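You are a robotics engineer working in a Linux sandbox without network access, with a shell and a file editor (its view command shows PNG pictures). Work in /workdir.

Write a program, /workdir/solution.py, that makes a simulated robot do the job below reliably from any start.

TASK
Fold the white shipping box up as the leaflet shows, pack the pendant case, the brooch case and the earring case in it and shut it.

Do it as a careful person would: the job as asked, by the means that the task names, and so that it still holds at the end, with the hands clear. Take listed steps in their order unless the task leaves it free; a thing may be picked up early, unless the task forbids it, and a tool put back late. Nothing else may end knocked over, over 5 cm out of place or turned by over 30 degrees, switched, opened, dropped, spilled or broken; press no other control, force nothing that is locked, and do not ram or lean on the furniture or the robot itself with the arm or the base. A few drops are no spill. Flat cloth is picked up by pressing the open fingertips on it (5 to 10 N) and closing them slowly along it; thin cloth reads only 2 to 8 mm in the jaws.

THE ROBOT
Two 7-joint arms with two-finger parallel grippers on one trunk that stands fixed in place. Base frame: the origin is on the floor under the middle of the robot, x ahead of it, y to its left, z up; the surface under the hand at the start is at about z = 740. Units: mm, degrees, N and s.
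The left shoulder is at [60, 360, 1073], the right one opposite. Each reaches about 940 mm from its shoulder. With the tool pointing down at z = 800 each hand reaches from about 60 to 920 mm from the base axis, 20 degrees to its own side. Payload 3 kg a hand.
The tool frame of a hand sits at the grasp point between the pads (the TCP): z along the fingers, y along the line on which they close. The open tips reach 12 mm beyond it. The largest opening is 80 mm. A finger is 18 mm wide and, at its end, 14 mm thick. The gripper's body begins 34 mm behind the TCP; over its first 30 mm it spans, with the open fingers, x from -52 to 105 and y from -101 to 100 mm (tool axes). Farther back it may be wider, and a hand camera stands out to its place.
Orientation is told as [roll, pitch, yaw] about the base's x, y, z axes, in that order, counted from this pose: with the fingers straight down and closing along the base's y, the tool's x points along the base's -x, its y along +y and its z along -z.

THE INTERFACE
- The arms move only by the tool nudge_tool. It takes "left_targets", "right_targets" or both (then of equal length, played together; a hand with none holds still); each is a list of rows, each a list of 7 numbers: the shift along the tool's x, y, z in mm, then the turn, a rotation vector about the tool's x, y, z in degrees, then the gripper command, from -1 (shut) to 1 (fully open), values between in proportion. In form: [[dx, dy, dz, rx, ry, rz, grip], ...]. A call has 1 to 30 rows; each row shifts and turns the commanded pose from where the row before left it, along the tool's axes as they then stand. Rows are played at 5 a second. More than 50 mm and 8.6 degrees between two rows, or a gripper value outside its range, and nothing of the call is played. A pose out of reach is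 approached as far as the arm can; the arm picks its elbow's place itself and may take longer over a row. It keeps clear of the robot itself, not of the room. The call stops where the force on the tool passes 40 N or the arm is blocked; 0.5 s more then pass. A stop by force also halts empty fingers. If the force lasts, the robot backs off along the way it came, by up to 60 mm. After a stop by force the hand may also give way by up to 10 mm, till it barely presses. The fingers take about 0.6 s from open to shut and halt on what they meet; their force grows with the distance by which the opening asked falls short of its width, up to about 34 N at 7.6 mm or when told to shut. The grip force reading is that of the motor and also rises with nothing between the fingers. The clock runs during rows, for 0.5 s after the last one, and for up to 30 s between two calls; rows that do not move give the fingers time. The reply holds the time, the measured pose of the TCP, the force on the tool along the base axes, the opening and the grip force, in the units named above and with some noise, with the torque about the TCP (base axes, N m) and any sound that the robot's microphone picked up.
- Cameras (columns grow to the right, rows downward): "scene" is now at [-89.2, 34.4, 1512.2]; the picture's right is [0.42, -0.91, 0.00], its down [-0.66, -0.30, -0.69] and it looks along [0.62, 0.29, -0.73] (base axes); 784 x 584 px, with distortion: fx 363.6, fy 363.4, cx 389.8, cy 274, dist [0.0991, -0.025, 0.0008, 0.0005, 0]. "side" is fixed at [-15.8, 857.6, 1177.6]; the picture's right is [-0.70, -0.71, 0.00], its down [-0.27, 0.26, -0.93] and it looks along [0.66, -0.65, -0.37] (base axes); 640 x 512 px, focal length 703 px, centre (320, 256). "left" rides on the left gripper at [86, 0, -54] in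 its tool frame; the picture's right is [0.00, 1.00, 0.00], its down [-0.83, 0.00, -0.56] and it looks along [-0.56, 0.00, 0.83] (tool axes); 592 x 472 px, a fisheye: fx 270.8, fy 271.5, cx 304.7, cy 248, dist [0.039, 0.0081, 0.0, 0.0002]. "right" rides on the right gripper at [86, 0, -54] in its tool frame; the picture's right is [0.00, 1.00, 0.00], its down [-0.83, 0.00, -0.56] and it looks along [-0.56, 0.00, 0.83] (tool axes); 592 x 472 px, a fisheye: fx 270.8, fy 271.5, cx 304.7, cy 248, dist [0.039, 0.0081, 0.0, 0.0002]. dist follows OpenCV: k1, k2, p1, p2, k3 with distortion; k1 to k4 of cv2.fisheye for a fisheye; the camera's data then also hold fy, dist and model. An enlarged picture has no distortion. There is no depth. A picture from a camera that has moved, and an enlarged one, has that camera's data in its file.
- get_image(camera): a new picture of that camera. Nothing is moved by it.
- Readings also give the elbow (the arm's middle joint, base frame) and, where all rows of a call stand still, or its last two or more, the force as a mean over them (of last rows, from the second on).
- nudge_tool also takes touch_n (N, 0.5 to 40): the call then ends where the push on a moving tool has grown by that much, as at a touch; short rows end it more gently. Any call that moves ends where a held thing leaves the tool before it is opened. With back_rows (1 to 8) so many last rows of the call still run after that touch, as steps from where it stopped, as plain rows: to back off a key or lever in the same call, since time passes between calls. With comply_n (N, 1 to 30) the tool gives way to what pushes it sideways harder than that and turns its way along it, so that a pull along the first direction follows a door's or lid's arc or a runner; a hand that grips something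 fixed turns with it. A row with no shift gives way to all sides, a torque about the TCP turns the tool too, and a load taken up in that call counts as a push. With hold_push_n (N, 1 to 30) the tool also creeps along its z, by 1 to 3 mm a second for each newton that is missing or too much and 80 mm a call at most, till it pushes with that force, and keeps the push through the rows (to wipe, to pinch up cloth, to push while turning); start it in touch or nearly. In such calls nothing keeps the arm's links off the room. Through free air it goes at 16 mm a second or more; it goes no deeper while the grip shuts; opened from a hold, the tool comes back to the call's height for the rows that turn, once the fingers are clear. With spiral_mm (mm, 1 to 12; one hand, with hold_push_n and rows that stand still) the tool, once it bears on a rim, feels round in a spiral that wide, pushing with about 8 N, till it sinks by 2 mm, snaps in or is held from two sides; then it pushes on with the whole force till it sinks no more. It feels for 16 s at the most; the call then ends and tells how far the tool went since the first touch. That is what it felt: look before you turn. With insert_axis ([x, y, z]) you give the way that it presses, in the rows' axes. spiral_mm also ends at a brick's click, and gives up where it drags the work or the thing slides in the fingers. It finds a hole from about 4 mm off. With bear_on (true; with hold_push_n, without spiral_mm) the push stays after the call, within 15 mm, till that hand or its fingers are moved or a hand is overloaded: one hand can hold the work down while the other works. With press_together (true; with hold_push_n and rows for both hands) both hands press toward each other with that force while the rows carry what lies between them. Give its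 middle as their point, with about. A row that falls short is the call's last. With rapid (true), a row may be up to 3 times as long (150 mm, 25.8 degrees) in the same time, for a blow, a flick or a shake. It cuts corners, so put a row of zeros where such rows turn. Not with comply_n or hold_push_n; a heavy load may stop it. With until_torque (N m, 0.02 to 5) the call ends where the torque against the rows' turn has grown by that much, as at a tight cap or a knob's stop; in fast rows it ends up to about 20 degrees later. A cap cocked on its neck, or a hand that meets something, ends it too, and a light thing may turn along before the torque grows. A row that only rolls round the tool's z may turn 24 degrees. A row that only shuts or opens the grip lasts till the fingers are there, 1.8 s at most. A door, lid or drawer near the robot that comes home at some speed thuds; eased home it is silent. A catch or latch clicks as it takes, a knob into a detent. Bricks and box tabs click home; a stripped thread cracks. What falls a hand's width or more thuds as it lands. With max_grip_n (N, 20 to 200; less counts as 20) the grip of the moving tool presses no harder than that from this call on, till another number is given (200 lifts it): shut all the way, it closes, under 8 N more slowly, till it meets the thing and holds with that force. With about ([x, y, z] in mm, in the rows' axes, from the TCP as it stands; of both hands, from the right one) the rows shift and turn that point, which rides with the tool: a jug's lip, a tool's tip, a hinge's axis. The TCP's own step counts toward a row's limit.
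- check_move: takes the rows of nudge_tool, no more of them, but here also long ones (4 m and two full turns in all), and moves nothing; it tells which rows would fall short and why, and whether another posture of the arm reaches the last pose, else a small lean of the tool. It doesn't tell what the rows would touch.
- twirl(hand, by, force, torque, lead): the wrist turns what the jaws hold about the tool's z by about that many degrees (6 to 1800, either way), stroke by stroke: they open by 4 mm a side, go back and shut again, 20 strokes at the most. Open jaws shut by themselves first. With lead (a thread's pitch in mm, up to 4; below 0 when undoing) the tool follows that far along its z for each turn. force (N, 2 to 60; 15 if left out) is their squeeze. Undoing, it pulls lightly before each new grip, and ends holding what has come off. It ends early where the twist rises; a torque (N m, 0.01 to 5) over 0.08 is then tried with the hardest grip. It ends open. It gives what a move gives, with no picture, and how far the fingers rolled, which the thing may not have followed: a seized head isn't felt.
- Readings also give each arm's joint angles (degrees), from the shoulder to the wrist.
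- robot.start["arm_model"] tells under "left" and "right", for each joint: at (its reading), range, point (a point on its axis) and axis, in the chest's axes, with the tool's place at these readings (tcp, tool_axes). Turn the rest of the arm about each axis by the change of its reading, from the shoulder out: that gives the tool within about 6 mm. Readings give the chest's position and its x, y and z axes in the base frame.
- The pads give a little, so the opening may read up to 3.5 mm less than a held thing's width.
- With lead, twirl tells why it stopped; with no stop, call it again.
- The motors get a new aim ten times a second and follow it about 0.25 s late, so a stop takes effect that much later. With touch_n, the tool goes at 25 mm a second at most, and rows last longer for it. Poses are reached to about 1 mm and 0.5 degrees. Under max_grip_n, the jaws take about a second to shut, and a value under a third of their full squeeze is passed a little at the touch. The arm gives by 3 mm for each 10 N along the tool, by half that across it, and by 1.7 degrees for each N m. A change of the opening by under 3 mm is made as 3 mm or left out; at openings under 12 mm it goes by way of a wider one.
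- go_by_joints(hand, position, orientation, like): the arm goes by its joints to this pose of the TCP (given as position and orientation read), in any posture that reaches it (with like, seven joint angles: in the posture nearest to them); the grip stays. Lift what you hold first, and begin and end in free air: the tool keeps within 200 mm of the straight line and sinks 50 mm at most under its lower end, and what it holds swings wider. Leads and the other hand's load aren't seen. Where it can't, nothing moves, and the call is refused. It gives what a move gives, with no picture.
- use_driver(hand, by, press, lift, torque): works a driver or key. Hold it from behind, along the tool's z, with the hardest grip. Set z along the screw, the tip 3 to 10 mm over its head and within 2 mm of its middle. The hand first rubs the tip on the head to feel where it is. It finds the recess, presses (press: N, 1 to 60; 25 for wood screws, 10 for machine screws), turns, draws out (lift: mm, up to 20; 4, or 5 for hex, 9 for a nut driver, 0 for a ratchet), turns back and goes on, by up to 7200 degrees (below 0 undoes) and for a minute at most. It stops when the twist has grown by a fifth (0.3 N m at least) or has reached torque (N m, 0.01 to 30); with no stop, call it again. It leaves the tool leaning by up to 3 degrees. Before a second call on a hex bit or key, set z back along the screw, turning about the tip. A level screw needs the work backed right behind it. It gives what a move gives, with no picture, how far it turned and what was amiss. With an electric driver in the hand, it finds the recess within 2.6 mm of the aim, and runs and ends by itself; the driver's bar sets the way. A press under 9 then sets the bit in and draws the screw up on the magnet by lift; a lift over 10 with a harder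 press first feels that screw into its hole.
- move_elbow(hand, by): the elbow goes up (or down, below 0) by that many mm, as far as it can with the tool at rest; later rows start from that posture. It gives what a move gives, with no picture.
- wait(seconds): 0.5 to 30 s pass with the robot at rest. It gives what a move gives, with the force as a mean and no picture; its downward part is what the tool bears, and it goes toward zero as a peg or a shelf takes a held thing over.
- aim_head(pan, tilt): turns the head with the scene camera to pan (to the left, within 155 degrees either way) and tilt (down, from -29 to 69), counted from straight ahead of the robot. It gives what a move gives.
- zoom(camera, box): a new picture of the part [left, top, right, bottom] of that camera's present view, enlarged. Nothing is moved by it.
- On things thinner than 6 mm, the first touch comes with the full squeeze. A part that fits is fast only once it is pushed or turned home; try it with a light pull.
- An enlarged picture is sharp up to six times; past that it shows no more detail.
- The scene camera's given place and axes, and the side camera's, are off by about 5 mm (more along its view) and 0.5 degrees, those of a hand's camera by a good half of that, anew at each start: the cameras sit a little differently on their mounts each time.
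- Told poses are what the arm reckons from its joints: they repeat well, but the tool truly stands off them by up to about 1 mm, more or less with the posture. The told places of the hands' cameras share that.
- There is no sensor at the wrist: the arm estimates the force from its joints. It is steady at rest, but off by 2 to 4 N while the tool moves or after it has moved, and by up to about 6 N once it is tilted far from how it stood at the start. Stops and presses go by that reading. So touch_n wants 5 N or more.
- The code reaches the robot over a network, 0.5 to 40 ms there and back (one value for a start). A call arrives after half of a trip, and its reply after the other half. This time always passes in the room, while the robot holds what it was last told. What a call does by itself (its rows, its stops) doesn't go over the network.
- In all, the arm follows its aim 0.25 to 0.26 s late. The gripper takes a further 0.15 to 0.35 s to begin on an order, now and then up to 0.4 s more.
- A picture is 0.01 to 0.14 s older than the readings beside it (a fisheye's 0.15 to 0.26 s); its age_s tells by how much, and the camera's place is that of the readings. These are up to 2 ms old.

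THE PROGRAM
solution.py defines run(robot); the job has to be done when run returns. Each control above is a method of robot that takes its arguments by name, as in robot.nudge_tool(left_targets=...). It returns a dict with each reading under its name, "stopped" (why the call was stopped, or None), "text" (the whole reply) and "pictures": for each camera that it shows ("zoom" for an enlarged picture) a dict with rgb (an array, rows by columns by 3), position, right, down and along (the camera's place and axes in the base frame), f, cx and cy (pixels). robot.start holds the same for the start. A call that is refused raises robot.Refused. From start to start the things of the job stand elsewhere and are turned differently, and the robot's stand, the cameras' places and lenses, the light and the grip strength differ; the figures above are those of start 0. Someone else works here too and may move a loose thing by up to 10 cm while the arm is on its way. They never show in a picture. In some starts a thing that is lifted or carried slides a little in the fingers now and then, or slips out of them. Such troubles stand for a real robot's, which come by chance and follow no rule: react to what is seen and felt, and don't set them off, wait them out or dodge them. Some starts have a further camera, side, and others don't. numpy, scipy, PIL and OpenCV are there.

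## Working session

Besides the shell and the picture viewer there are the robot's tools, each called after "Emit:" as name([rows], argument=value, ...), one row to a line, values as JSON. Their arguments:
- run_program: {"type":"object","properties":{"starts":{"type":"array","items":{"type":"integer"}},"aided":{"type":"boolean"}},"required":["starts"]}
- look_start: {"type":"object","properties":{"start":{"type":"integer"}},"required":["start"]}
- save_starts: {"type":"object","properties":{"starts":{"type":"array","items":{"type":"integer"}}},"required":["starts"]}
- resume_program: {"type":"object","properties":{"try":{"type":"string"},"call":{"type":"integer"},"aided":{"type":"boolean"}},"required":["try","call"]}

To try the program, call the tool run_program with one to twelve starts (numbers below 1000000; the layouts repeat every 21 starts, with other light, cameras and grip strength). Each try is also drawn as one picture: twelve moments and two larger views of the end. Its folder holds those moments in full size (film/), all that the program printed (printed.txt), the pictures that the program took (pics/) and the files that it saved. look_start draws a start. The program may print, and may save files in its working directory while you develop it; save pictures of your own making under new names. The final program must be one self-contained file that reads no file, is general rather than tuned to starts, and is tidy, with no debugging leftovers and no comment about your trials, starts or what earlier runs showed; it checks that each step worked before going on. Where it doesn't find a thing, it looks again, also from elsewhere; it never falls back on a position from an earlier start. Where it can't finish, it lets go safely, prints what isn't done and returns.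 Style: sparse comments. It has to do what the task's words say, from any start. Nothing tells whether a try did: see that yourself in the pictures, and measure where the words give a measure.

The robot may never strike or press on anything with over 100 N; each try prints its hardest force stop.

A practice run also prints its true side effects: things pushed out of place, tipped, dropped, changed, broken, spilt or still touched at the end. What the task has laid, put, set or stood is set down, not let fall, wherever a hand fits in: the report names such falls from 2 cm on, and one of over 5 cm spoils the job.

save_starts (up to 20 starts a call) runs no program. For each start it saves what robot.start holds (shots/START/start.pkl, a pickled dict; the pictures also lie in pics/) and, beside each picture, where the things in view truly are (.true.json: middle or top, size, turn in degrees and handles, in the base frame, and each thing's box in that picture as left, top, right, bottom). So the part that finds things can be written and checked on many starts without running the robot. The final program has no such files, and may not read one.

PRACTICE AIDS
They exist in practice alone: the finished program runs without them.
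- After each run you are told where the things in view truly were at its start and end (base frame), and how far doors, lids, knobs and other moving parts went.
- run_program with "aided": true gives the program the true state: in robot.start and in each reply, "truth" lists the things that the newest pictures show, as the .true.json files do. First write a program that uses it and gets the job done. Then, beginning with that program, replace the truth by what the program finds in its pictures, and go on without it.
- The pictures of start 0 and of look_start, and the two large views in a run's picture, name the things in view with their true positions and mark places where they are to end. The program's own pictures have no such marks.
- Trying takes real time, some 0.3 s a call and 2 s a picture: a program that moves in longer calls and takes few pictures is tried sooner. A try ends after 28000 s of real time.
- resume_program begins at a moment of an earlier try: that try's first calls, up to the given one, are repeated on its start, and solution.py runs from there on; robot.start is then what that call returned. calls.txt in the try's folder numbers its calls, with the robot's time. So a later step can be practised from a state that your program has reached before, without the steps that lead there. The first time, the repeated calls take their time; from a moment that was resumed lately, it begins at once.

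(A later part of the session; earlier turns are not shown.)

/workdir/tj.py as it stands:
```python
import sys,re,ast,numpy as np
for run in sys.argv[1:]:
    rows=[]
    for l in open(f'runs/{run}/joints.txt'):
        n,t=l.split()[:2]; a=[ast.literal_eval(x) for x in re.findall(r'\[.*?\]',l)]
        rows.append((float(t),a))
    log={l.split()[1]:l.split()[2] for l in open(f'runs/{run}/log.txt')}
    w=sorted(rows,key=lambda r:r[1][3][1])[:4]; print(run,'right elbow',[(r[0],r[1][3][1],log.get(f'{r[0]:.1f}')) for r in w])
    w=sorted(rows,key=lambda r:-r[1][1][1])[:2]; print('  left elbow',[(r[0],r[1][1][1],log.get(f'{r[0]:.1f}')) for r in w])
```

Emit:
run_program(starts=[43,45,46,47,48,49,51,52,53,54], aided=true)

```text
start 43: the program ran to its end; ended at 950 s after 586 calls; force stops 0; side effects: none; picture: runs/080_start43/film.png
truly, at the start (base frame, mm): white shipping box middle [670.0, 120.0, 741.0], turned -180.0 degrees; pendant case middle [622.0, 509.0, 756.0], turned -140.0 degrees; white shipping box inside top [670.0, 118.0, 743.0], turned -180.0 degrees; brooch case middle [682.0, 449.0, 756.0], turned -135.0 degrees; earring case middle [742.0, 391.0, 756.0], turned -130.0 degrees; white shipping box right back ear middle [550.0, 24.0, 741.0], turned to 0.0 degrees (shut 90.0, open 0.0); white shipping box right lid wing middle [560.0, -70.0, 741.0], turned to 0.0 degrees (shut 90.0, open 0.0); white shipping box back wall middle [670.0, 24.0, 741.0], turned to -0.0 degrees (shut 90.0, open 0.0); white shipping box lid middle [670.0, -67.0, 741.0], turned to 0.0 degrees (shut 90.0, open 0.0); white shipping box right side middle [549.0, 120.0, 741.0], turned to 0.0 degrees (shut 90.0, open 0.0); white shipping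 box lid flap middle [670.0, -153.0, 741.0], turned to 0.0 degrees (shut 90.0, open 0.0); white shipping box left lid wing middle [780.0, -70.0, 741.0], turned to 0.0 degrees (shut 90.0, open 0.0); white shipping box right front ear middle [549.0, 217.0, 741.0], turned to -0.0 degrees (shut 90.0, open 0.0); white shipping box left back ear middle [790.0, 24.0, 741.0], turned to 0.0 degrees (shut 90.0, open 0.0); white shipping box front wall middle [670.0, 215.0, 741.0], turned to -0.0 degrees (shut 90.0, open 0.0); white shipping box left side middle [791.0, 120.0, 741.0], turned to 0.0 degrees (shut 90.0, open 0.0)
truly, at the end (base frame, mm): white shipping box middle [501.0, 117.0, 741.0], turned 179.0 degrees; pendant case middle [446.0, 114.0, 753.0], turned 178.0 degrees; white shipping box inside top [501.0, 115.0, 743.0], turned 179.0 degrees; brooch case middle [504.0, 113.0, 753.0], turned -91.0 degrees; earring case middle [556.0, 113.0, 753.0], turned -91.0 degrees; white shipping box wall top middle [502.0, 186.0, 790.0], turned to 87.9 degrees (shut 90.0, open 0.0); white shipping box front wall middle [502.0, 189.0, 766.0], turned to 89.4 degrees (shut 90.0, open 0.0); white shipping box inner wall middle [502.0, 182.0, 766.0], turned to 91.2 degrees (shut 90.0, open 0.0); white shipping box lid flap middle [502.0, 177.0, 766.0], turned to 85.4 degrees (shut 90.0, open 0.0); white shipping box right front ear middle [435.0, 186.0, 766.0], turned to 89.6 degrees (shut 90.0, open 0.0); white shipping box left front ear middle [570.0, 185.0, 766.0], turned to 89.6 degrees (shut 90.0, open 0.0); white shipping box lid middle [501.0, 110.0, 787.0], turned to 94.3 degrees (shut 90.0, open 0.0); white shipping box back wall middle [501.0, 45.0, 766.0], turned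 to 87.5 degrees (shut 90.0, open 0.0); white shipping box right back ear middle [431.0, 49.0, 766.0], turned to 89.6 degrees (shut 90.0, open 0.0); white shipping box left back ear middle [570.0, 48.0, 766.0], turned to 89.6 degrees (shut 90.0, open 0.0); white shipping box right lid wing middle [411.0, 113.0, 769.0], turned to 93.6 degrees (shut 90.0, open 0.0)
truly, parts that move: white shipping box right back ear turns from 90 (shut) to 0 (open) degrees: 0 at the start, -19.7 to 156.5 on the way, 89.6 at the end; white shipping box right lid wing turns from 90 (shut) to 0 (open) degrees: 0 at the start, 0 to 158.4 on the way, 93.6 at the end; white shipping box back wall turns from 90 (shut) to 0 (open) degrees: -0 at the start, -0.8 to 90.6 on the way, 87.5 at the end; white shipping box lid turns from 90 (shut) to 0 (open) degrees: 0 at the start, -2.5 to 94.3 on the way, 94.3 at the end; white shipping box right side turns from 90 (shut) to 0 (open) degrees: 0 at the start, 0 to 144.7 on the way, 89.5 at the end; white shipping box lid flap turns from 90 (shut) to 0 (open) degrees: 0 at the start, 0 to 107.3 on the way, 85.4 at the end; white shipping box left lid wing turns from 90 (shut) to 0 (open) degrees: 0 at the start, 0 to 157.2 on the way, 92.9 at the end; white shipping box right front ear turns from 90 (shut) to 0 (open) degrees: -0 at the start, -19.3 to 141.1 on the way, 89.6 at the end

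start 45: the program ran to its end; ended at 956 s after 593 calls; force stops 0; side effects: none; picture: runs/080_start45/film.png
truly, at the start (base frame, mm): white shipping box middle [670.0, 120.0, 741.0], turned -180.0 degrees; pendant case middle [506.0, 445.0, 756.0], turned -104.0 degrees; white shipping box inside top [670.0, 118.0, 743.0], turned -180.0 degrees; brooch case middle [590.0, 432.0, 756.0], turned -99.0 degrees; earring case middle [672.0, 420.0, 756.0], turned -94.0 degrees; white shipping box right back ear middle [550.0, 24.0, 741.0], turned to 0.0 degrees (shut 90.0, open 0.0); white shipping box right lid wing middle [560.0, -70.0, 741.0], turned to 0.0 degrees (shut 90.0, open 0.0); white shipping box back wall middle [670.0, 24.0, 741.0], turned to -0.0 degrees (shut 90.0, open 0.0); white shipping box lid middle [670.0, -67.0, 741.0], turned to 0.0 degrees (shut 90.0, open 0.0); white shipping box right side middle [549.0, 120.0, 741.0], turned to 0.0 degrees (shut 90.0, open 0.0); white shipping box lid flap middle [670.0, -153.0, 741.0], turned to 0.0 degrees (shut 90.0, open 0.0); white shipping box right front ear middle [549.0, 217.0, 741.0], turned to -0.0 degrees (shut 90.0, open 0.0); white shipping box left lid wing middle [780.0, -70.0, 741.0], turned to 0.0 degrees (shut 90.0, open 0.0); order board middle [590.0, 432.0, 743.0], turned -99.0 degrees; white shipping box left back ear middle [790.0, 24.0, 741.0], turned to 0.0 degrees (shut 90.0, open 0.0); white shipping box front wall middle [670.0, 215.0, 741.0], turned to -0.0 degrees (shut 90.0, open 0.0)
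truly, at the end (base frame, mm): white shipping box middle [501.0, 118.0, 741.0], turned 180.0 degrees; pendant case middle [447.0, 115.0, 753.0], turned -90.0 degrees; white shipping box inside top [501.0, 117.0, 743.0], turned 180.0 degrees; brooch case middle [505.0, 116.0, 753.0], turned -90.0 degrees; earring case middle [558.0, 115.0, 753.0], turned -89.0 degrees; white shipping box wall top middle [501.0, 187.0, 790.0], turned to 80.0 degrees (shut 90.0, open 0.0); white shipping box front wall middle [501.0, 190.0, 766.0], turned to 89.5 degrees (shut 90.0, open 0.0); white shipping box inner wall middle [501.0, 183.0, 767.0], turned to 99.0 degrees (shut 90.0, open 0.0); white shipping box lid flap middle [501.0, 179.0, 768.0], turned to 86.2 degrees (shut 90.0, open 0.0); white shipping box right front ear middle [433.0, 187.0, 766.0], turned to 89.6 degrees (shut 90.0, open 0.0); white shipping box left front ear middle [568.0, 187.0, 766.0], turned to 89.6 degrees (shut 90.0, open 0.0); white shipping box lid middle [501.0, 111.0, 788.0], turned to 93.5 degrees (shut 90.0, open 0.0); white shipping box back wall middle [500.0, 46.0, 766.0], turned to 87.4 degrees (shut 90.0, open 0.0); white shipping box right back ear middle [431.0, 50.0, 766.0], turned to 89.6 degrees (shut 90.0, open 0.0); white shipping box left back ear middle [570.0, 50.0, 766.0], turned to 89.5 degrees (shut 90.0, open 0.0); white shipping box right lid wing middle [409.0, 114.0, 770.0], turned to 92.4 degrees (shut 90.0, open 0.0)
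truly, parts that move: white shipping box right back ear turns from 90 (shut) to 0 (open) degrees: 0 at the start, -18.4 to 158.2 on the way, 89.6 at the end; white shipping box right lid wing turns from 90 (shut) to 0 (open) degrees: 0 at the start, 0 to 156.6 on the way, 92.4 at the end; white shipping box back wall turns from 90 (shut) to 0 (open) degrees: -0 at the start, -1.3 to 90.6 on the way, 87.4 at the end; white shipping box lid turns from 90 (shut) to 0 (open) degrees: 0 at the start, -2.5 to 93.5 on the way, 93.5 at the end; white shipping box right side turns from 90 (shut) to 0 (open) degrees: 0 at the start, 0 to 144.2 on the way, 89.4 at the end; white shipping box lid flap turns from 90 (shut) to 0 (open) degrees: 0 at the start, 0 to 107.7 on the way, 86.2 at the end; white shipping box right front ear turns from 90 (shut) to 0 (open) degrees: -0 at the start, -18.1 to 141 on the way, 89.6 at the end; white shipping box left lid wing turns from 90 (shut) to 0 (open) degrees: 0 at the start, 0 to 157.4 on the way, 92.8 at the end

start 46: the program ran to its end; ended at 1068 s after 665 calls; force stops 0; side effects: none; picture: runs/080_start46/film.png
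truly, at the start (base frame, mm): white shipping box middle [620.0, 120.0, 741.0], turned -180.0 degrees; pendant case middle [630.0, 396.0, 756.0], turned 47.0 degrees; white shipping box inside top [620.0, 118.0, 743.0], turned -180.0 degrees; brooch case middle [563.0, 448.0, 756.0], turned 53.0 degrees; earring case middle [497.0, 498.0, 756.0], turned 58.0 degrees; order board middle [563.0, 448.0, 743.0], turned 53.0 degrees; white shipping box right front ear middle [499.0, 217.0, 741.0], turned to -0.0 degrees (shut 90.0, open 0.0); white shipping box right back ear middle [500.0, 24.0, 741.0], turned to 0.0 degrees (shut 90.0, open 0.0); white shipping box right side middle [499.0, 120.0, 741.0], turned to 0.0 degrees (shut 90.0, open 0.0); white shipping box inner wall middle [620.0, 270.0, 741.0], turned to 0.0 degrees (shut 90.0, open 0.0); white shipping box right lid wing middle [510.0, -70.0, 741.0], turned to 0.0 degrees (shut 90.0, open 0.0); white shipping box wall top middle [620.0, 243.0, 741.0], turned to -0.0 degrees (shut 90.0, open 0.0); white shipping box front wall middle [620.0, 215.0, 741.0], turned to -0.0 degrees (shut 90.0, open 0.0); white shipping box back wall middle [620.0, 24.0, 741.0], turned to -0.0 degrees (shut 90.0, open 0.0); white shipping box lid middle [620.0, -67.0, 741.0], turned to 0.0 degrees (shut 90.0, open 0.0); white shipping box lid flap middle [620.0, -153.0, 741.0], turned to 0.0 degrees (shut 90.0, open 0.0)
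truly, at the end (base frame, mm): white shipping box middle [504.0, 118.0, 741.0], turned -180.0 degrees; pendant case middle [450.0, 116.0, 753.0], turned 90.0 degrees; white shipping box inside top [504.0, 117.0, 743.0], turned -180.0 degrees; brooch case middle [505.0, 116.0, 753.0], turned 90.0 degrees; earring case middle [563.0, 118.0, 753.0], turned 90.0 degrees; white shipping box wall top middle [504.0, 187.0, 790.0], turned to 81.3 degrees (shut 90.0, open 0.0); white shipping box front wall middle [504.0, 190.0, 766.0], turned to 89.5 degrees (shut 90.0, open 0.0); white shipping box inner wall middle [504.0, 183.0, 767.0], turned to 97.7 degrees (shut 90.0, open 0.0); white shipping box lid flap middle [504.0, 179.0, 769.0], turned to 86.6 degrees (shut 90.0, open 0.0); white shipping box right front ear middle [437.0, 187.0, 766.0], turned to 89.6 degrees (shut 90.0, open 0.0); white shipping box left front ear middle [572.0, 187.0, 766.0], turned to 89.6 degrees (shut 90.0, open 0.0); white shipping box lid middle [504.0, 111.0, 789.0], turned to 93.0 degrees (shut 90.0, open 0.0); white shipping box back wall middle [504.0, 46.0, 766.0], turned to 87.4 degrees (shut 90.0, open 0.0); white shipping box right back ear middle [435.0, 50.0, 766.0], turned to 89.6 degrees (shut 90.0, open 0.0); white shipping box left back ear middle [574.0, 50.0, 766.0], turned to 89.6 degrees (shut 90.0, open 0.0); white shipping box right lid wing middle [415.0, 114.0, 771.0], turned to 98.1 degrees (shut 90.0, open 0.0)
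truly, parts that move: white shipping box right front ear turns from 90 (shut) to 0 (open) degrees: -0 at the start, -20.3 to 140.4 on the way, 89.6 at the end; white shipping box right back ear turns from 90 (shut) to 0 (open) degrees: 0 at the start, -20.7 to 156.9 on the way, 89.6 at the end; white shipping box right side turns from 90 (shut) to 0 (open) degrees: 0 at the start, 0 to 145.1 on the way, 89.3 at the end; white shipping box inner wall turns from 90 (shut) to 0 (open) degrees: 0 at the start, 0 to 109.2 on the way, 97.7 at the end; white shipping box right lid wing turns from 90 (shut) to 0 (open) degrees: 0 at the start, 0 to 164.5 on the way, 98.1 at the end; white shipping box wall top turns from 90 (shut) to 0 (open) degrees: -0 at the start, -0.2 to 97.5 on the way, 81.3 at the end; white shipping box front wall turns from 90 (shut) to 0 (open) degrees: -0 at the start, -0 to 91 on the way, 89.5 at the end; white shipping box back wall turns from 90 (shut) to 0 (open) degrees: -0 at the start, -1.1 to 90.6 on the way, 87.4 at the end
  !! 568.7 nk or arm so far: 56 N over
raising the back wall: stopped in row 13 (right hand): the arm was blocked (forearm on something outside); the commanded pose is now the measured one
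folding the wings and the flap: the edge of the near wing was not felt
folding the wings and the flap: the box is not in sight

start 47: the program ran to its end; ended at 1018 s after 635 calls; force stops 1, the hardest at 40 N; side effects: none; picture: runs/080_start47/film.png
truly, at the start (base frame, mm): white shipping box middle [670.0, 120.0, 741.0], turned -180.0 degrees; pendant case middle [596.0, 363.0, 756.0], turned -15.0 degrees; white shipping box inside top [670.0, 118.0, 743.0], turned -180.0 degrees; brooch case middle [610.0, 447.0, 756.0], turned -9.0 degrees; earring case middle [623.0, 529.0, 756.0], turned -4.0 degrees; white shipping box back wall middle [670.0, 24.0, 741.0], turned to -0.0 degrees (shut 90.0, open 0.0); white shipping box right back ear middle [550.0, 25.0, 741.0], turned to 0.0 degrees (shut 90.0, open 0.0); white shipping box right side middle [549.0, 120.0, 741.0], turned to 0.0 degrees (shut 90.0, open 0.0); white shipping box lid middle [670.0, -66.0, 741.0], turned to 0.0 degrees (shut 90.0, open 0.0); white shipping box right lid wing middle [560.0, -69.0, 741.0], turned to 0.0 degrees (shut 90.0, open 0.0); white shipping box left back ear middle [790.0, 25.0, 741.0], turned to 0.0 degrees (shut 90.0, open 0.0); white shipping box front wall middle [670.0, 216.0, 741.0], turned to -0.0 degrees (shut 90.0, open 0.0); white shipping box right front ear middle [549.0, 217.0, 741.0], turned to -0.0 degrees (shut 90.0, open 0.0); white shipping box lid flap middle [670.0, -152.0, 741.0], turned to 0.0 degrees (shut 90.0, open 0.0); white shipping box left lid wing middle [780.0, -69.0, 741.0], turned to 0.0 degrees (shut 90.0, open 0.0); white shipping box left side middle [791.0, 120.0, 741.0], turned to 0.0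 degrees (shut 90.0, open 0.0)
truly, at the end (base frame, mm): white shipping box middle [502.0, 120.0, 741.0], turned -179.0 degrees; pendant case middle [448.0, 115.0, 753.0], turned 1.0 degrees; white shipping box inside top [502.0, 118.0, 743.0], turned -179.0 degrees; brooch case middle [506.0, 117.0, 753.0], turned 0.0 degrees; earring case middle [560.0, 117.0, 753.0], turned 0.0 degrees; white shipping box wall top middle [501.0, 189.0, 790.0], turned to 82.9 degrees (shut 90.0, open 0.0); white shipping box front wall middle [501.0, 192.0, 766.0], turned to 89.4 degrees (shut 90.0, open 0.0); white shipping box inner wall middle [501.0, 185.0, 767.0], turned to 96.2 degrees (shut 90.0, open 0.0); white shipping box lid flap middle [501.0, 180.0, 768.0], turned to 86.3 degrees (shut 90.0, open 0.0); white shipping box right front ear middle [434.0, 187.0, 766.0], turned to 89.6 degrees (shut 90.0, open 0.0); white shipping box left front ear middle [569.0, 190.0, 766.0], turned to 89.6 degrees (shut 90.0, open 0.0); white shipping box lid middle [502.0, 113.0, 788.0], turned to 93.4 degrees (shut 90.0, open 0.0); white shipping box back wall middle [504.0, 47.0, 766.0], turned to 87.4 degrees (shut 90.0, open 0.0); white shipping box right back ear middle [434.0, 50.0, 766.0], turned to 89.6 degrees (shut 90.0, open 0.0); white shipping box left back ear middle [573.0, 53.0, 766.0], turned to 89.6 degrees (shut 90.0, open 0.0); white shipping box right lid wing middle [411.0, 114.0, 770.0], turned to 92.5 degrees (shut 90.0, open 0.0)
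truly, parts that move: white shipping box back wall turns from 90 (shut) to 0 (open) degrees: -0 at the start, -0.7 to 90.6 on the way, 87.4 at the end; white shipping box right back ear turns from 90 (shut) to 0 (open) degrees: 0 at the start, -19.7 to 158 on the way, 89.6 at the end; white shipping box right side turns from 90 (shut) to 0 (open) degrees: 0 at the start, 0 to 144.7 on the way, 89.4 at the end; white shipping box lid turns from 90 (shut) to 0 (open) degrees: 0 at the start, -2.5 to 93.4 on the way, 93.4 at the end; white shipping box right lid wing turns from 90 (shut) to 0 (open) degrees: 0 at the start, 0 to 156.3 on the way, 92.5 at the end; white shipping box left back ear turns from 90 (shut) to 0 (open) degrees: 0 at the start, -23 to 158.8 on the way, 89.6 at the end; white shipping box front wall turns from 90 (shut) to 0 (open) degrees: -0 at the start, -0 to 90.9 on the way, 89.4 at the end; white shipping box right front ear turns from 90 (shut) to 0 (open) degrees: -0 at the start, -19.3 to 140.2 on the way, 89.6 at the end
folding the wings and the flap: stopped in row 5 (right hand): the force on the tool passed its limit at 40 N (the readings are from after the stop); the commanded pose is now the measured one
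packing the brooch case: the brooch case has moved

start 48: the program ran to its end; ended at 970 s after 590 calls; force stops 0; side effects: none; picture: runs/080_start48/film.png
truly, at the start (base frame, mm): white shipping box middle [670.0, 120.0, 741.0], turned -180.0 degrees; pendant case middle [628.0, 403.0, 756.0], turned -86.0 degrees; white shipping box inside top [670.0, 118.0, 743.0], turned -180.0 degrees; brooch case middle [712.0, 417.0, 756.0], turned -81.0 degrees; earring case middle [794.0, 431.0, 756.0], turned -76.0 degrees; white shipping box lid middle [670.0, -67.0, 741.0], turned to 0.0 degrees (shut 90.0, open 0.0); white shipping box back wall middle [670.0, 24.0, 741.0], turned to -0.0 degrees (shut 90.0, open 0.0); white shipping box left lid wing middle [780.0, -70.0, 741.0], turned to 0.0 degrees (shut 90.0, open 0.0); white shipping box left back ear middle [790.0, 24.0, 741.0], turned to 0.0 degrees (shut 90.0, open 0.0); white shipping box lid flap middle [670.0, -153.0, 741.0], turned to 0.0 degrees (shut 90.0, open 0.0); white shipping box right lid wing middle [560.0, -70.0, 741.0], turned to 0.0 degrees (shut 90.0, open 0.0); white shipping box right back ear middle [550.0, 24.0, 741.0], turned to 0.0 degrees (shut 90.0, open 0.0); box leaflet middle [930.0, 60.0, 873.0], turned -90.0 degrees; white shipping box left side middle [791.0, 120.0, 741.0], turned to 0.0 degrees (shut 90.0, open 0.0); white shipping box right side middle [549.0, 120.0, 741.0], turned to 0.0 degrees (shut 90.0, open 0.0); white shipping box front wall middle [670.0, 215.0, 741.0], turned to -0.0 degrees (shut 90.0, open 0.0)
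truly, at the end (base frame, mm): white shipping box middle [503.0, 117.0, 741.0], turned 180.0 degrees; pendant case middle [448.0, 113.0, 753.0], turned -91.0 degrees; white shipping box inside top [503.0, 115.0, 743.0], turned 180.0 degrees; brooch case middle [507.0, 112.0, 753.0], turned -91.0 degrees; earring case middle [561.0, 112.0, 753.0], turned -90.0 degrees; white shipping box wall top middle [503.0, 185.0, 790.0], turned to 87.9 degrees (shut 90.0, open 0.0); white shipping box front wall middle [503.0, 189.0, 766.0], turned to 89.4 degrees (shut 90.0, open 0.0); white shipping box inner wall middle [503.0, 181.0, 766.0], turned to 91.2 degrees (shut 90.0, open 0.0); white shipping box lid flap middle [503.0, 177.0, 768.0], turned to 86.5 degrees (shut 90.0, open 0.0); white shipping box right front ear middle [436.0, 186.0, 766.0], turned to 89.6 degrees (shut 90.0, open 0.0); white shipping box left front ear middle [571.0, 185.0, 766.0], turned to 89.6 degrees (shut 90.0, open 0.0); white shipping box lid middle [503.0, 110.0, 789.0], turned to 93.2 degrees (shut 90.0, open 0.0); white shipping box back wall middle [503.0, 44.0, 766.0], turned to 87.6 degrees (shut 90.0, open 0.0); white shipping box right back ear middle [433.0, 49.0, 766.0], turned to 91.1 degrees (shut 90.0, open 0.0); white shipping box left back ear middle [572.0, 49.0, 766.0], turned to 91.1 degrees (shut 90.0, open 0.0); white shipping box right lid wing middle [412.0, 113.0, 770.0], turned to 92.5 degrees (shut 90.0, open 0.0)
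truly, parts that move: white shipping box lid turns from 90 (shut) to 0 (open) degrees: 0 at the start, -2.6 to 93.2 on the way, 93.2 at the end; white shipping box back wall turns from 90 (shut) to 0 (open) degrees: -0 at the start, -1.1 to 90.6 on the way, 87.6 at the end; white shipping box left lid wing turns from 90 (shut) to 0 (open) degrees: 0 at the start, 0 to 158.1 on the way, 93.9 at the end; white shipping box left back ear turns from 90 (shut) to 0 (open) degrees: 0 at the start, -22.8 to 158 on the way, 91.1 at the end; white shipping box lid flap turns from 90 (shut) to 0 (open) degrees: 0 at the start, 0 to 109.9 on the way, 86.5 at the end; white shipping box right lid wing turns from 90 (shut) to 0 (open) degrees: 0 at the start, 0 to 155.7 on the way, 92.5 at the end; white shipping box right back ear turns from 90 (shut) to 0 (open) degrees: 0 at the start, -17.5 to 158.3 on the way, 91.1 at the end; white shipping box left side turns from 90 (shut) to 0 (open) degrees: 0 at the start, 0 to 145.9 on the way, 89.4 at the end

start 49: the program ran to its end; ended at 1036 s after 628 calls; force stops 0; side effects: none; picture: runs/080_start49/film.png
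truly, at the start (base frame, mm): white shipping box middle [670.0, 120.0, 741.0], turned -180.0 degrees; pendant case middle [589.0, 466.0, 756.0], turned -105.0 degrees; white shipping box inside top [670.0, 118.0, 743.0], turned -180.0 degrees; brooch case middle [673.0, 451.0, 756.0], turned -100.0 degrees; earring case middle [754.0, 437.0, 756.0], turned -95.0 degrees; white shipping box back wall middle [670.0, 24.0, 741.0], turned to -0.0 degrees (shut 90.0, open 0.0); white shipping box lid middle [670.0, -67.0, 741.0], turned to 0.0 degrees (shut 90.0, open 0.0); white shipping box right back ear middle [550.0, 24.0, 741.0], turned to 0.0 degrees (shut 90.0, open 0.0); white shipping box right lid wing middle [560.0, -70.0, 741.0], turned to 0.0 degrees (shut 90.0, open 0.0); white shipping box lid flap middle [670.0, -153.0, 741.0], turned to 0.0 degrees (shut 90.0, open 0.0); white shipping box left lid wing middle [780.0, -70.0, 741.0], turned to 0.0 degrees (shut 90.0, open 0.0); white shipping box left back ear middle [790.0, 24.0, 741.0], turned to 0.0 degrees (shut 90.0, open 0.0); white shipping box right side middle [549.0, 120.0, 741.0], turned to 0.0 degrees (shut 90.0, open 0.0); order board middle [673.0, 451.0, 743.0], turned -100.0 degrees; box leaflet middle [930.0, 60.0, 873.0], turned -90.0 degrees; white shipping box left side middle [791.0, 120.0, 741.0], turned to 0.0 degrees (shut 90.0, open 0.0)
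truly, at the end (base frame, mm): white shipping box middle [503.0, 117.0, 741.0], turned -180.0 degrees; pendant case middle [449.0, 113.0, 753.0], turned -90.0 degrees; white shipping box inside top [503.0, 116.0, 743.0], turned -180.0 degrees; brooch case middle [506.0, 113.0, 753.0], turned -91.0 degrees; earring case middle [561.0, 114.0, 753.0], turned -90.0 degrees; white shipping box wall top middle [503.0, 186.0, 790.0], turned to 81.5 degrees (shut 90.0, open 0.0); white shipping box front wall middle [503.0, 189.0, 766.0], turned to 89.5 degrees (shut 90.0, open 0.0); white shipping box inner wall middle [503.0, 182.0, 767.0], turned to 97.6 degrees (shut 90.0, open 0.0); white shipping box lid flap middle [503.0, 177.0, 767.0], turned to 85.9 degrees (shut 90.0, open 0.0); white shipping box right front ear middle [436.0, 186.0, 766.0], turned to 89.6 degrees (shut 90.0, open 0.0); white shipping box left front ear middle [571.0, 186.0, 766.0], turned to 89.6 degrees (shut 90.0, open 0.0); white shipping box lid middle [503.0, 110.0, 788.0], turned to 93.8 degrees (shut 90.0, open 0.0); white shipping box back wall middle [503.0, 45.0, 766.0], turned to 87.5 degrees (shut 90.0, open 0.0); white shipping box right back ear middle [434.0, 49.0, 766.0], turned to 89.7 degrees (shut 90.0, open 0.0); white shipping box left back ear middle [573.0, 49.0, 766.0], turned to 89.6 degrees (shut 90.0, open 0.0); white shipping box right lid wing middle [412.0, 113.0, 770.0], turned to 92.1 degrees (shut 90.0, open 0.0)
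truly, parts that move: white shipping box back wall turns from 90 (shut) to 0 (open) degrees: -0 at the start, -1.1 to 90.6 on the way, 87.5 at the end; white shipping box lid turns from 90 (shut) to 0 (open) degrees: 0 at the start, -2.5 to 93.8 on the way, 93.8 at the end; white shipping box right back ear turns from 90 (shut) to 0 (open) degrees: 0 at the start, -18.1 to 157.2 on the way, 89.7 at the end; white shipping box right lid wing turns from 90 (shut) to 0 (open) degrees: 0 at the start, 0 to 155.4 on the way, 92.1 at the end; white shipping box lid flap turns from 90 (shut) to 0 (open) degrees: 0 at the start, 0 to 108.8 on the way, 85.9 at the end; white shipping box left lid wing turns from 90 (shut) to 0 (open) degrees: 0 at the start, 0 to 158.9 on the way, 94.1 at the end; white shipping box left back ear turns from 90 (shut) to 0 (open) degrees: 0 at the start, -22.3 to 158.1 on the way, 89.6 at the end; white shipping box right side turns from 90 (shut) to 0 (open) degrees: 0 at the start, 0 to 144.1 on the way, 89.4 at the end
raising the back wall: stopped in row 13 (right hand): the arm was blocked (forearm on something outside); the commanded pose is now the measured one

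start 51: the program ran to its end; ended at 975 s after 587 calls; force stops 0; side effects: none; picture: runs/080_start51/film.png
truly, at the start (base frame, mm): white shipping box middle [620.0, 120.0, 741.0], turned -180.0 degrees; pendant case middle [505.0, 385.0, 756.0], turned -76.0 degrees; white shipping box inside top [620.0, 118.0, 743.0], turned -180.0 degrees; brooch case middle [585.0, 412.0, 756.0], turned -71.0 degrees; earring case middle [664.0, 439.0, 756.0], turned -66.0 degrees; white shipping box right back ear middle [500.0, 24.0, 741.0], turned to 0.0 degrees (shut 90.0, open 0.0); white shipping box right side middle [499.0, 120.0, 741.0], turned to 0.0 degrees (shut 90.0, open 0.0); white shipping box right lid wing middle [510.0, -70.0, 741.0], turned to 0.0 degrees (shut 90.0, open 0.0); order board middle [585.0, 412.0, 743.0], turned -71.0 degrees; white shipping box back wall middle [620.0, 24.0, 741.0], turned to -0.0 degrees (shut 90.0, open 0.0); white shipping box right front ear middle [499.0, 217.0, 741.0], turned to -0.0 degrees (shut 90.0, open 0.0); white shipping box lid middle [620.0, -67.0, 741.0], turned to 0.0 degrees (shut 90.0, open 0.0); white shipping box front wall middle [620.0, 215.0, 741.0], turned to -0.0 degrees (shut 90.0, open 0.0); white shipping box wall top middle [620.0, 243.0, 741.0], turned to -0.0 degrees (shut 90.0, open 0.0); white shipping box inner wall middle [620.0, 270.0, 741.0], turned to 0.0 degrees (shut 90.0, open 0.0); white shipping box lid flap middle [620.0, -153.0, 741.0], turned to 0.0 degrees (shut 90.0, open 0.0)
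truly, at the end (base frame, mm): white shipping box middle [502.0, 118.0, 741.0], turned 180.0 degrees; pendant case middle [447.0, 113.0, 753.0], turned -91.0 degrees; white shipping box inside top [502.0, 116.0, 743.0], turned 180.0 degrees; brooch case middle [505.0, 113.0, 753.0], turned -91.0 degrees; earring case middle [559.0, 112.0, 753.0], turned -91.0 degrees; white shipping box wall top middle [502.0, 187.0, 790.0], turned to 90.1 degrees (shut 90.0, open 0.0); white shipping box front wall middle [503.0, 190.0, 766.0], turned to 89.4 degrees (shut 90.0, open 0.0); white shipping box inner wall middle [502.0, 183.0, 766.0], turned to 89.1 degrees (shut 90.0, open 0.0); white shipping box lid flap middle [502.0, 178.0, 766.0], turned to 85.7 degrees (shut 90.0, open 0.0); white shipping box right front ear middle [435.0, 187.0, 766.0], turned to 89.6 degrees (shut 90.0, open 0.0); white shipping box left front ear middle [570.0, 186.0, 766.0], turned to 89.6 degrees (shut 90.0, open 0.0); white shipping box lid middle [502.0, 111.0, 788.0], turned to 94.0 degrees (shut 90.0, open 0.0); white shipping box back wall middle [501.0, 45.0, 766.0], turned to 87.5 degrees (shut 90.0, open 0.0); white shipping box right back ear middle [432.0, 50.0, 766.0], turned to 89.5 degrees (shut 90.0, open 0.0); white shipping box left back ear middle [571.0, 49.0, 766.0], turned to 89.4 degrees (shut 90.0, open 0.0); order board middle [585.0, 412.0, 743.0], turned -71.0 degrees
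truly, parts that move: white shipping box right back ear turns from 90 (shut) to 0 (open) degrees: 0 at the start, -18.3 to 157.1 on the way, 89.5 at the end; white shipping box right side turns from 90 (shut) to 0 (open) degrees: 0 at the start, 0 to 144.2 on the way, 89.5 at the end; white shipping box right lid wing turns from 90 (shut) to 0 (open) degrees: 0 at the start, 0 to 156.7 on the way, 92.6 at the end; white shipping box back wall turns from 90 (shut) to 0 (open) degrees: -0 at the start, -0.3 to 90.5 on the way, 87.5 at the end; white shipping box right front ear turns from 90 (shut) to 0 (open) degrees: -0 at the start, -18 to 141.4 on the way, 89.6 at the end; white shipping box lid turns from 90 (shut) to 0 (open) degrees: 0 at the start, -2.6 to 94 on the way, 94 at the end; white shipping box front wall turns from 90 (shut) to 0 (open) degrees: -0 at the start, -0 to 91.1 on the way, 89.4 at the end; white shipping box wall top turns from 90 (shut) to 0 (open) degrees: -0 at the start, -0.2 to 97.9 on the way, 90.1 at the end

start 52: the program ran to its end; ended at 961 s after 584 calls; force stops 0; side effects: none; picture: runs/080_start52/film.png
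truly, at the start (base frame, mm): white shipping box middle [620.0, 120.0, 741.0], turned -180.0 degrees; pendant case middle [500.0, 424.0, 756.0], turned -95.0 degrees; white shipping box inside top [620.0, 118.0, 743.0], turned -180.0 degrees; brooch case middle [585.0, 423.0, 756.0], turned -90.0 degrees; earring case middle [668.0, 422.0, 756.0], turned -85.0 degrees; white shipping box back wall middle [620.0, 24.0, 741.0], turned to -0.0 degrees (shut 90.0, open 0.0); white shipping box right back ear middle [500.0, 24.0, 741.0], turned to 0.0 degrees (shut 90.0, open 0.0); white shipping box lid middle [620.0, -67.0, 741.0], turned to 0.0 degrees (shut 90.0, open 0.0); white shipping box right front ear middle [499.0, 217.0, 741.0], turned to -0.0 degrees (shut 90.0, open 0.0); order board middle [585.0, 423.0, 743.0], turned -90.0 degrees; white shipping box right lid wing middle [510.0, -70.0, 741.0], turned to 0.0 degrees (shut 90.0, open 0.0); white shipping box right side middle [499.0, 120.0, 741.0], turned to 0.0 degrees (shut 90.0, open 0.0); white shipping box lid flap middle [620.0, -153.0, 741.0], turned to 0.0 degrees (shut 90.0, open 0.0); white shipping box left back ear middle [740.0, 24.0, 741.0], turned to 0.0 degrees (shut 90.0, open 0.0); white shipping box left lid wing middle [730.0, -70.0, 741.0], turned to 0.0 degrees (shut 90.0, open 0.0); white shipping box inner wall middle [620.0, 270.0, 741.0], turned to 0.0 degrees (shut 90.0, open 0.0)
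truly, at the end (base frame, mm): white shipping box middle [504.0, 116.0, 741.0], turned 180.0 degrees; pendant case middle [450.0, 112.0, 753.0], turned -91.0 degrees; white shipping box inside top [504.0, 115.0, 743.0], turned 180.0 degrees; brooch case middle [507.0, 113.0, 753.0], turned -91.0 degrees; earring case middle [560.0, 113.0, 753.0], turned -89.0 degrees; white shipping box wall top middle [504.0, 185.0, 790.0], turned to 81.9 degrees (shut 90.0, open 0.0); white shipping box front wall middle [504.0, 188.0, 766.0], turned to 89.4 degrees (shut 90.0, open 0.0); white shipping box inner wall middle [504.0, 181.0, 767.0], turned to 97.1 degrees (shut 90.0, open 0.0); white shipping box lid flap middle [504.0, 177.0, 768.0], turned to 86.3 degrees (shut 90.0, open 0.0); white shipping box right front ear middle [436.0, 185.0, 766.0], turned to 89.6 degrees (shut 90.0, open 0.0); white shipping box left front ear middle [571.0, 185.0, 766.0], turned to 89.6 degrees (shut 90.0, open 0.0); white shipping box lid middle [504.0, 109.0, 788.0], turned to 93.4 degrees (shut 90.0, open 0.0); white shipping box back wall middle [503.0, 44.0, 766.0], turned to 87.4 degrees (shut 90.0, open 0.0); white shipping box right back ear middle [434.0, 48.0, 766.0], turned to 89.6 degrees (shut 90.0, open 0.0); white shipping box left back ear middle [573.0, 48.0, 766.0], turned to 89.4 degrees (shut 90.0, open 0.0); white shipping box right lid wing middle [412.0, 112.0, 770.0], turned to 92.7 degrees (shut 90.0, open 0.0)
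truly, parts that move: white shipping box back wall turns from 90 (shut) to 0 (open) degrees: -0 at the start, -1.7 to 90.6 on the way, 87.4 at the end; white shipping box right back ear turns from 90 (shut) to 0 (open) degrees: 0 at the start, -18.2 to 157.8 on the way, 89.6 at the end; white shipping box lid turns from 90 (shut) to 0 (open) degrees: 0 at the start, -2.5 to 93.4 on the way, 93.4 at the end; white shipping box right front ear turns from 90 (shut) to 0 (open) degrees: -0 at the start, -17.8 to 140.9 on the way, 89.6 at the end; white shipping box right lid wing turns from 90 (shut) to 0 (open) degrees: 0 at the start, 0 to 156.4 on the way, 92.7 at the end; white shipping box right side turns from 90 (shut) to 0 (open) degrees: 0 at the start, 0 to 144.1 on the way, 89.4 at the end; white shipping box lid flap turns from 90 (shut) to 0 (open) degrees: 0 at the start, 0 to 108 on the way, 86.3 at the end; white shipping box left back ear turns from 90 (shut) to 0 (open) degrees: 0 at the start, -27.9 to 158.3 on the way, 89.4 at the end

start 53: the program ran to its end; ended at 1060 s after 666 calls; force stops 1, the hardest at 40 N; side effects: none; picture: runs/080_start53/film.png
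truly, at the start (base frame, mm): white shipping box middle [670.0, 120.0, 741.0], turned -180.0 degrees; pendant case middle [617.0, 384.0, 756.0], turned -44.0 degrees; white shipping box inside top [670.0, 118.0, 743.0], turned -180.0 degrees; brooch case middle [671.0, 451.0, 756.0], turned -39.0 degrees; earring case middle [723.0, 515.0, 756.0], turned -34.0 degrees; white shipping box right back ear middle [550.0, 25.0, 741.0], turned to 0.0 degrees (shut 90.0, open 0.0); order board middle [671.0, 451.0, 743.0], turned -39.0 degrees; white shipping box right side middle [549.0, 120.0, 741.0], turned to 0.0 degrees (shut 90.0, open 0.0); white shipping box right lid wing middle [560.0, -69.0, 741.0], turned to 0.0 degrees (shut 90.0, open 0.0); white shipping box right front ear middle [549.0, 217.0, 741.0], turned to -0.0 degrees (shut 90.0, open 0.0); white shipping box back wall middle [670.0, 24.0, 741.0], turned to -0.0 degrees (shut 90.0, open 0.0); white shipping box lid middle [670.0, -66.0, 741.0], turned to 0.0 degrees (shut 90.0, open 0.0); white shipping box inner wall middle [670.0, 270.0, 741.0], turned to 0.0 degrees (shut 90.0, open 0.0); white shipping box wall top middle [670.0, 243.0, 741.0], turned to -0.0 degrees (shut 90.0, open 0.0); white shipping box front wall middle [670.0, 216.0, 741.0], turned to -0.0 degrees (shut 90.0, open 0.0); white shipping box lid flap middle [670.0, -152.0, 741.0], turned to 0.0 degrees (shut 90.0, open 0.0)
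truly, at the end (base frame, mm): white shipping box middle [504.0, 119.0, 741.0], turned -180.0 degrees; pendant case middle [449.0, 115.0, 753.0], turned 0.0 degrees; white shipping box inside top [504.0, 118.0, 743.0], turned -180.0 degrees; brooch case middle [506.0, 115.0, 753.0], turned -1.0 degrees; earring case middle [562.0, 116.0, 753.0], turned 0.0 degrees; white shipping box wall top middle [504.0, 188.0, 790.0], turned to 80.7 degrees (shut 90.0, open 0.0); white shipping box front wall middle [504.0, 191.0, 766.0], turned to 89.5 degrees (shut 90.0, open 0.0); white shipping box inner wall middle [504.0, 184.0, 767.0], turned to 98.4 degrees (shut 90.0, open 0.0); white shipping box lid flap middle [504.0, 179.0, 767.0], turned to 85.9 degrees (shut 90.0, open 0.0); white shipping box right front ear middle [436.0, 188.0, 766.0], turned to 89.6 degrees (shut 90.0, open 0.0); white shipping box left front ear middle [571.0, 188.0, 766.0], turned to 89.6 degrees (shut 90.0, open 0.0); white shipping box lid middle [504.0, 112.0, 788.0], turned to 93.8 degrees (shut 90.0, open 0.0); white shipping box back wall middle [504.0, 47.0, 766.0], turned to 87.5 degrees (shut 90.0, open 0.0); white shipping box right back ear middle [434.0, 51.0, 766.0], turned to 89.7 degrees (shut 90.0, open 0.0); white shipping box left back ear middle [573.0, 51.0, 766.0], turned to 89.4 degrees (shut 90.0, open 0.0); white shipping box right lid wing middle [414.0, 115.0, 770.0], turned to 98.3 degrees (shut 90.0, open 0.0)
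truly, parts that move: white shipping box right back ear turns from 90 (shut) to 0 (open) degrees: 0 at the start, -20.5 to 157.4 on the way, 89.7 at the end; white shipping box right side turns from 90 (shut) to 0 (open) degrees: 0 at the start, 0 to 145 on the way, 89.4 at the end; white shipping box right lid wing turns from 90 (shut) to 0 (open) degrees: 0 at the start, 0 to 165 on the way, 98.3 at the end; white shipping box right front ear turns from 90 (shut) to 0 (open) degrees: -0 at the start, -20.1 to 140.9 on the way, 89.6 at the end; white shipping box back wall turns from 90 (shut) to 0 (open) degrees: -0 at the start, -1.2 to 90.6 on the way, 87.5 at the end; white shipping box lid turns from 90 (shut) to 0 (open) degrees: 0 at the start, -2.5 to 93.8 on the way, 93.8 at the end; white shipping box inner wall turns from 90 (shut) to 0 (open) degrees: 0 at the start, 0 to 106.4 on the way, 98.4 at the end; white shipping box wall top turns from 90 (shut) to 0 (open) degrees: -0 at the start, -0.2 to 97.9 on the way, 80.7 at the end
raising the sides: stopped in row 9 (left hand): the force on the tool passed its limit at 40 N (the readings are from after the stop); the commanded pose is now the measured one
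folding the wings and the flap: the edge of the near wing was not felt
folding the wings and the flap: the box is not in sight

start 54: the program ran to its end; ended at 966 s after 588 calls; force stops 0; side effects: none; picture: runs/080_start54/film.png
truly, at the start (base frame, mm): white shipping box middle [670.0, 120.0, 741.0], turned -180.0 degrees; pendant case middle [724.0, 416.0, 756.0], turned 70.0 degrees; white shipping box inside top [670.0, 118.0, 743.0], turned -180.0 degrees; brooch case middle [641.0, 438.0, 756.0], turned 75.0 degrees; earring case middle [561.0, 459.0, 756.0], turned 80.0 degrees; white shipping box right back ear middle [550.0, 24.0, 741.0], turned to 0.0 degrees (shut 90.0, open 0.0); white shipping box right side middle [549.0, 120.0, 741.0], turned to 0.0 degrees (shut 90.0, open 0.0); white shipping box right lid wing middle [560.0, -70.0, 741.0], turned to 0.0 degrees (shut 90.0, open 0.0); white shipping box back wall middle [670.0, 24.0, 741.0], turned to -0.0 degrees (shut 90.0, open 0.0); white shipping box right front ear middle [549.0, 217.0, 741.0], turned to -0.0 degrees (shut 90.0, open 0.0); white shipping box lid middle [670.0, -67.0, 741.0], turned to 0.0 degrees (shut 90.0, open 0.0); white shipping box lid flap middle [670.0, -153.0, 741.0], turned to 0.0 degrees (shut 90.0, open 0.0); white shipping box front wall middle [670.0, 215.0, 741.0], turned to -0.0 degrees (shut 90.0, open 0.0); white shipping box wall top middle [670.0, 243.0, 741.0], turned to -0.0 degrees (shut 90.0, open 0.0); white shipping box left back ear middle [790.0, 24.0, 741.0], turned to 0.0 degrees (shut 90.0, open 0.0); white shipping box inner wall middle [670.0, 270.0, 741.0], turned to 0.0 degrees (shut 90.0, open 0.0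)
truly, at the end (base frame, mm): white shipping box middle [501.0, 116.0, 741.0], turned 180.0 degrees; pendant case middle [445.0, 113.0, 753.0], turned 89.0 degrees; white shipping box inside top [501.0, 115.0, 743.0], turned 180.0 degrees; brooch case middle [504.0, 112.0, 753.0], turned 90.0 degrees; earring case middle [557.0, 112.0, 753.0], turned 89.0 degrees; white shipping box wall top middle [501.0, 185.0, 790.0], turned to 85.3 degrees (shut 90.0, open 0.0); white shipping box front wall middle [501.0, 188.0, 766.0], turned to 89.4 degrees (shut 90.0, open 0.0); white shipping box inner wall middle [501.0, 181.0, 766.0], turned to 93.8 degrees (shut 90.0, open 0.0); white shipping box lid flap middle [501.0, 176.0, 767.0], turned to 86.0 degrees (shut 90.0, open 0.0); white shipping box right front ear middle [434.0, 185.0, 766.0], turned to 89.6 degrees (shut 90.0, open 0.0); white shipping box left front ear middle [569.0, 184.0, 766.0], turned to 89.6 degrees (shut 90.0, open 0.0); white shipping box lid middle [501.0, 109.0, 788.0], turned to 93.7 degrees (shut 90.0, open 0.0); white shipping box back wall middle [501.0, 44.0, 766.0], turned to 87.4 degrees (shut 90.0, open 0.0); white shipping box right back ear middle [431.0, 48.0, 766.0], turned to 89.5 degrees (shut 90.0, open 0.0); white shipping box left back ear middle [570.0, 48.0, 766.0], turned to 89.4 degrees (shut 90.0, open 0.0); white shipping box right lid wing middle [410.0, 112.0, 770.0], turned to 91.7 degrees (shut 90.0, open 0.0)
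truly, parts that move: white shipping box right back ear turns from 90 (shut) to 0 (open) degrees: 0 at the start, -19.5 to 158.1 on the way, 89.5 at the end; white shipping box right side turns from 90 (shut) to 0 (open) degrees: 0 at the start, 0 to 144.7 on the way, 89.4 at the end; white shipping box right lid wing turns from 90 (shut) to 0 (open) degrees: 0 at the start, 0 to 154.9 on the way, 91.7 at the end; white shipping box back wall turns from 90 (shut) to 0 (open) degrees: -0 at the start, -1.8 to 90.6 on the way, 87.4 at the end; white shipping box right front ear turns from 90 (shut) to 0 (open) degrees: -0 at the start, -19.1 to 141.3 on the way, 89.6 at the end; white shipping box lid turns from 90 (shut) to 0 (open) degrees: 0 at the start, -2.5 to 93.7 on the way, 93.7 at the end; white shipping box lid flap turns from 90 (shut) to 0 (open) degrees: 0 at the start, 0 to 107.6 on the way, 86 at the end; white shipping box front wall turns from 90 (shut) to 0 (open) degrees: -0 at the start, -0.1 to 91 on the way, 89.4 at the end
```

```bash
cd /workdir; for s in 46 49; do grep -B7 -A1 "arm was blocked" runs/080_start$s/log.txt | cut -c1-150; n=$(grep "arm was blocked" runs/080_start$s/log.txt | cut -d' ' -f1); awk -v n=$n '$1>=n-8 && $1<=n+1' runs/080_start$s/joints.txt | sed -E 's/^([0-9]+ [0-9.]+) \[[^]]*\] \[[^]]*\]/\1/'; done; python3 tj.py 080_start{43,45,47,48,51,52,53,54} | grep right
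```

```text
332 553.0 bend:15 l[-0.1 -141.7 17.4]F[-3 3 33]w80.0g0 R[-58.3 -281.9 39.3]F[2 -4 -2]w0.0g23 
333 556.5 wait:wait l[-0.1 -141.7 17.4]F[-2 3 33]w80.0g0 r[-58.3 -281.7 39.5]F[1 -4 -2]w0.0g23 
334 557.8 bend:4 l[-0.1 -141.7 17.4]F[-2 4 33]w80.0g0 R[-58.7 -311.6 46.2]F[1 -1 0]w0.0g23 
335 558.9 rise:3 l[-0.1 -141.7 17.4]F[-2 3 32]w80.0g0 R[-58.1 -312.2 110.5]F[0 -0 1]w0.0g23 
336 559.9 wait:wait l[-0.1 -141.7 17.4]F[-2 3 33]w80.0g0 r[-58 -311.9 110.2]F[0 0 1]w0.0g23 
339 561.7 rise:5 L[-0.7 -142.5 129.8]F[1 2 4]w80.0g0 r[-57 -312.6 110.1]F[0 0 1]w0.0g23 
340 564.8 over:13 L[1 100.1 129.8]F[2 -1 2]w80.0g0 r[-57.2 -312.7 110.1]F[-0 0 1]w0.0g23 
341 568.7 over:13 l[0.3 100.2 129.9]F[1 -0 3]w80.0g0 R[-7 -312.7 111.8]F[1 -1 3]w0.0g23 stopped in row 13 (right hand): the arm was blocked (forearm o
342 570.8 back_off:8 L[0.7 100.2 170.3]F[-0 -1 3]w80.0g0 r[-6.8 -312.6 112.2]F[2 -2 3]w0.0g23 
333 556.5 [-8.9, 22.6, 28.2, 146.9, -39.6, 16.8, 55.9] [252.0, -351.0, 1337.1]
334 557.8 [-13.6, 20.0, 29.0, 149.8, -37.9, 15.7, 50.9] [240.2, -362.1, 1345.2]
335 558.9 [-27.0, 6.4, 47.6, 153.4, -12.5, 22.7, 32.1] [168.1, -347.3, 1380.9]
336 559.9 [-26.9, 6.5, 47.5, 153.3, -12.7, 22.8, 32.4] [168.9, -346.9, 1381.1]
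339 561.7 [-26.9, 6.5, 47.5, 153.3, -12.7, 22.8, 32.3] [168.9, -346.9, 1381.1]
340 564.8 [-26.9, 6.5, 47.5, 153.3, -12.7, 22.8, 32.4] [168.9, -346.9, 1381.1]
341 568.7 [-45.8, 21.8, 56.6, 143.8, 47.4, 30.2, 43.7] [220.9, -426.3, 1350.1]
342 570.8 [-45.8, 21.7, 56.6, 143.8, 47.4, 30.3, 43.8] [220.0, -426.0, 1349.9]
341 578.3 bend:15 l[0.4 -141.7 17.1]F[-4 4 27]w80.0g0 R[-58.2 -282.2 39.2]F[0 -3 -1]w0.0g22 
342 581.9 wait:wait l[0.4 -141.7 17.1]F[-4 4 28]w80.0g0 r[-58.2 -282.1 39.3]F[0 -2 -1]w0.0g22 
343 583.2 bend:4 l[0.4 -141.7 17.1]F[-4 4 27]w80.0g0 R[-57.9 -311.2 46.3]F[2 2 1]w0.0g21 
344 584.4 rise:3 l[0.4 -141.7 17.1]F[-3 4 26]w80.0g0 R[-57.8 -311.7 110.1]F[1 1 1]w0.0g22 
345 585.5 wait:wait l[0.4 -141.7 17.1]F[-4 4 27]w80.0g0 r[-57.8 -311.4 109.8]F[1 1 1]w0.0g21 
348 587.4 rise:5 L[-0.2 -142.1 129.3]F[0 -1 -1]w80.0g0 r[-57.3 -311.4 109.7]F[1 1 1]w0.0g22 
349 590.5 over:13 L[1 99.6 130.1]F[2 -0 1]w80.0g0 r[-57.4 -311.5 109.7]F[1 0 0]w0.0g22 
350 593.8 over:13 l[0.9 99.7 130.3]F[1 0 -0]w80.0g0 R[-3.6 -316 110 ]F[-1 -1 1]w0.0g22 stopped in row 13 (right hand): the arm was blocked (forearm on
351 595.9 back_off:8 L[0.3 99.4 171 ]F[-0 -0 -2]w80.0g0 r[-3.7 -315.9 110 ]F[-1 -1 1]w0.0g22 the right forearm leant on something, up to 5 N
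342 581.9 [-6.6, 22.2, 26.1, 146.9, -37.5, 16.4, 54.3] [251.0, -345.1, 1338.1]
343 583.2 [-11.2, 19.5, 27.2, 149.8, -35.7, 15.5, 49.3] [239.1, -357.0, 1346.0]
344 584.4 [-23.3, 6.2, 44.1, 153.2, -11.9, 22.7, 31.6] [167.9, -344.0, 1381.0]
345 585.5 [-23.2, 6.3, 44.0, 153.2, -12.1, 22.8, 31.8] [169.0, -344.1, 1381.0]
348 587.4 [-23.2, 6.3, 44.0, 153.2, -12.1, 22.8, 31.8] [169.0, -344.1, 1381.0]
349 590.5 [-23.2, 6.3, 44.0, 153.2, -12.1, 22.8, 31.8] [169.0, -344.1, 1381.0]
350 593.8 [-46.9, 23.2, 56.4, 143.2, 50.1, 30.6, 44.9] [224.1, -435.0, 1345.1]
351 595.9 [-46.8, 23.2, 56.4, 143.2, 50.1, 30.6, 44.9] [224.1, -435.0, 1345.1]
080_start43 right elbow [(573.9, -433.0, 'over:13'), (747.5, -407.8, 'swing_back:5'), (750.8, -383.0, 'swing_back:14'), (737.9, -379.1, 'over:13')]
080_start45 right elbow [(745.9, -407.1, 'over:13'), (755.8, -406.9, 'swing_back:5'), (266.1, -398.0, 'over:3'), (594.9, -389.8, 'swing_back:5')]
080_start47 right elbow [(664.8, -446.8, 'over:12'), (800.7, -419.2, 'swing_back:5'), (790.7, -415.1, 'over:13'), (586.3, -397.0, 'swing_back:5')]
080_start48 right elbow [(766.8, -383.1, 'swing_back:5'), (244.0, -377.3, 'over:8'), (757.7, -364.9, 'over:13'), (760.8, -364.9, 'over:13')]
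080_start51 right elbow [(771.1, -428.1, 'swing_back:5'), (761.1, -417.0, 'over:13'), (602.4, -407.0, 'swing_back:5'), (774.5, -401.9, 'swing_back:14')]
080_start52 right elbow [(757.3, -393.2, 'swing_back:5'), (747.4, -372.0, 'over:13'), (748.3, -371.9, 'tuck_elbow:move_elbow'), (751.4, -371.9, 'over:13')]
080_start53 right elbow [(858.3, -432.9, 'swing_back:5'), (848.4, -421.9, 'over:13'), (861.6, -407.0, 'swing_back:14'), (849.4, -401.0, 'tuck_elbow:move_elbow')]
080_start54 right elbow [(594.3, -421.9, 'swing_back:5'), (631.4, -421.1, 'over:12'), (597.0, -401.9, 'swing_back:11'), (584.6, -388.0, 'over:13')]
```

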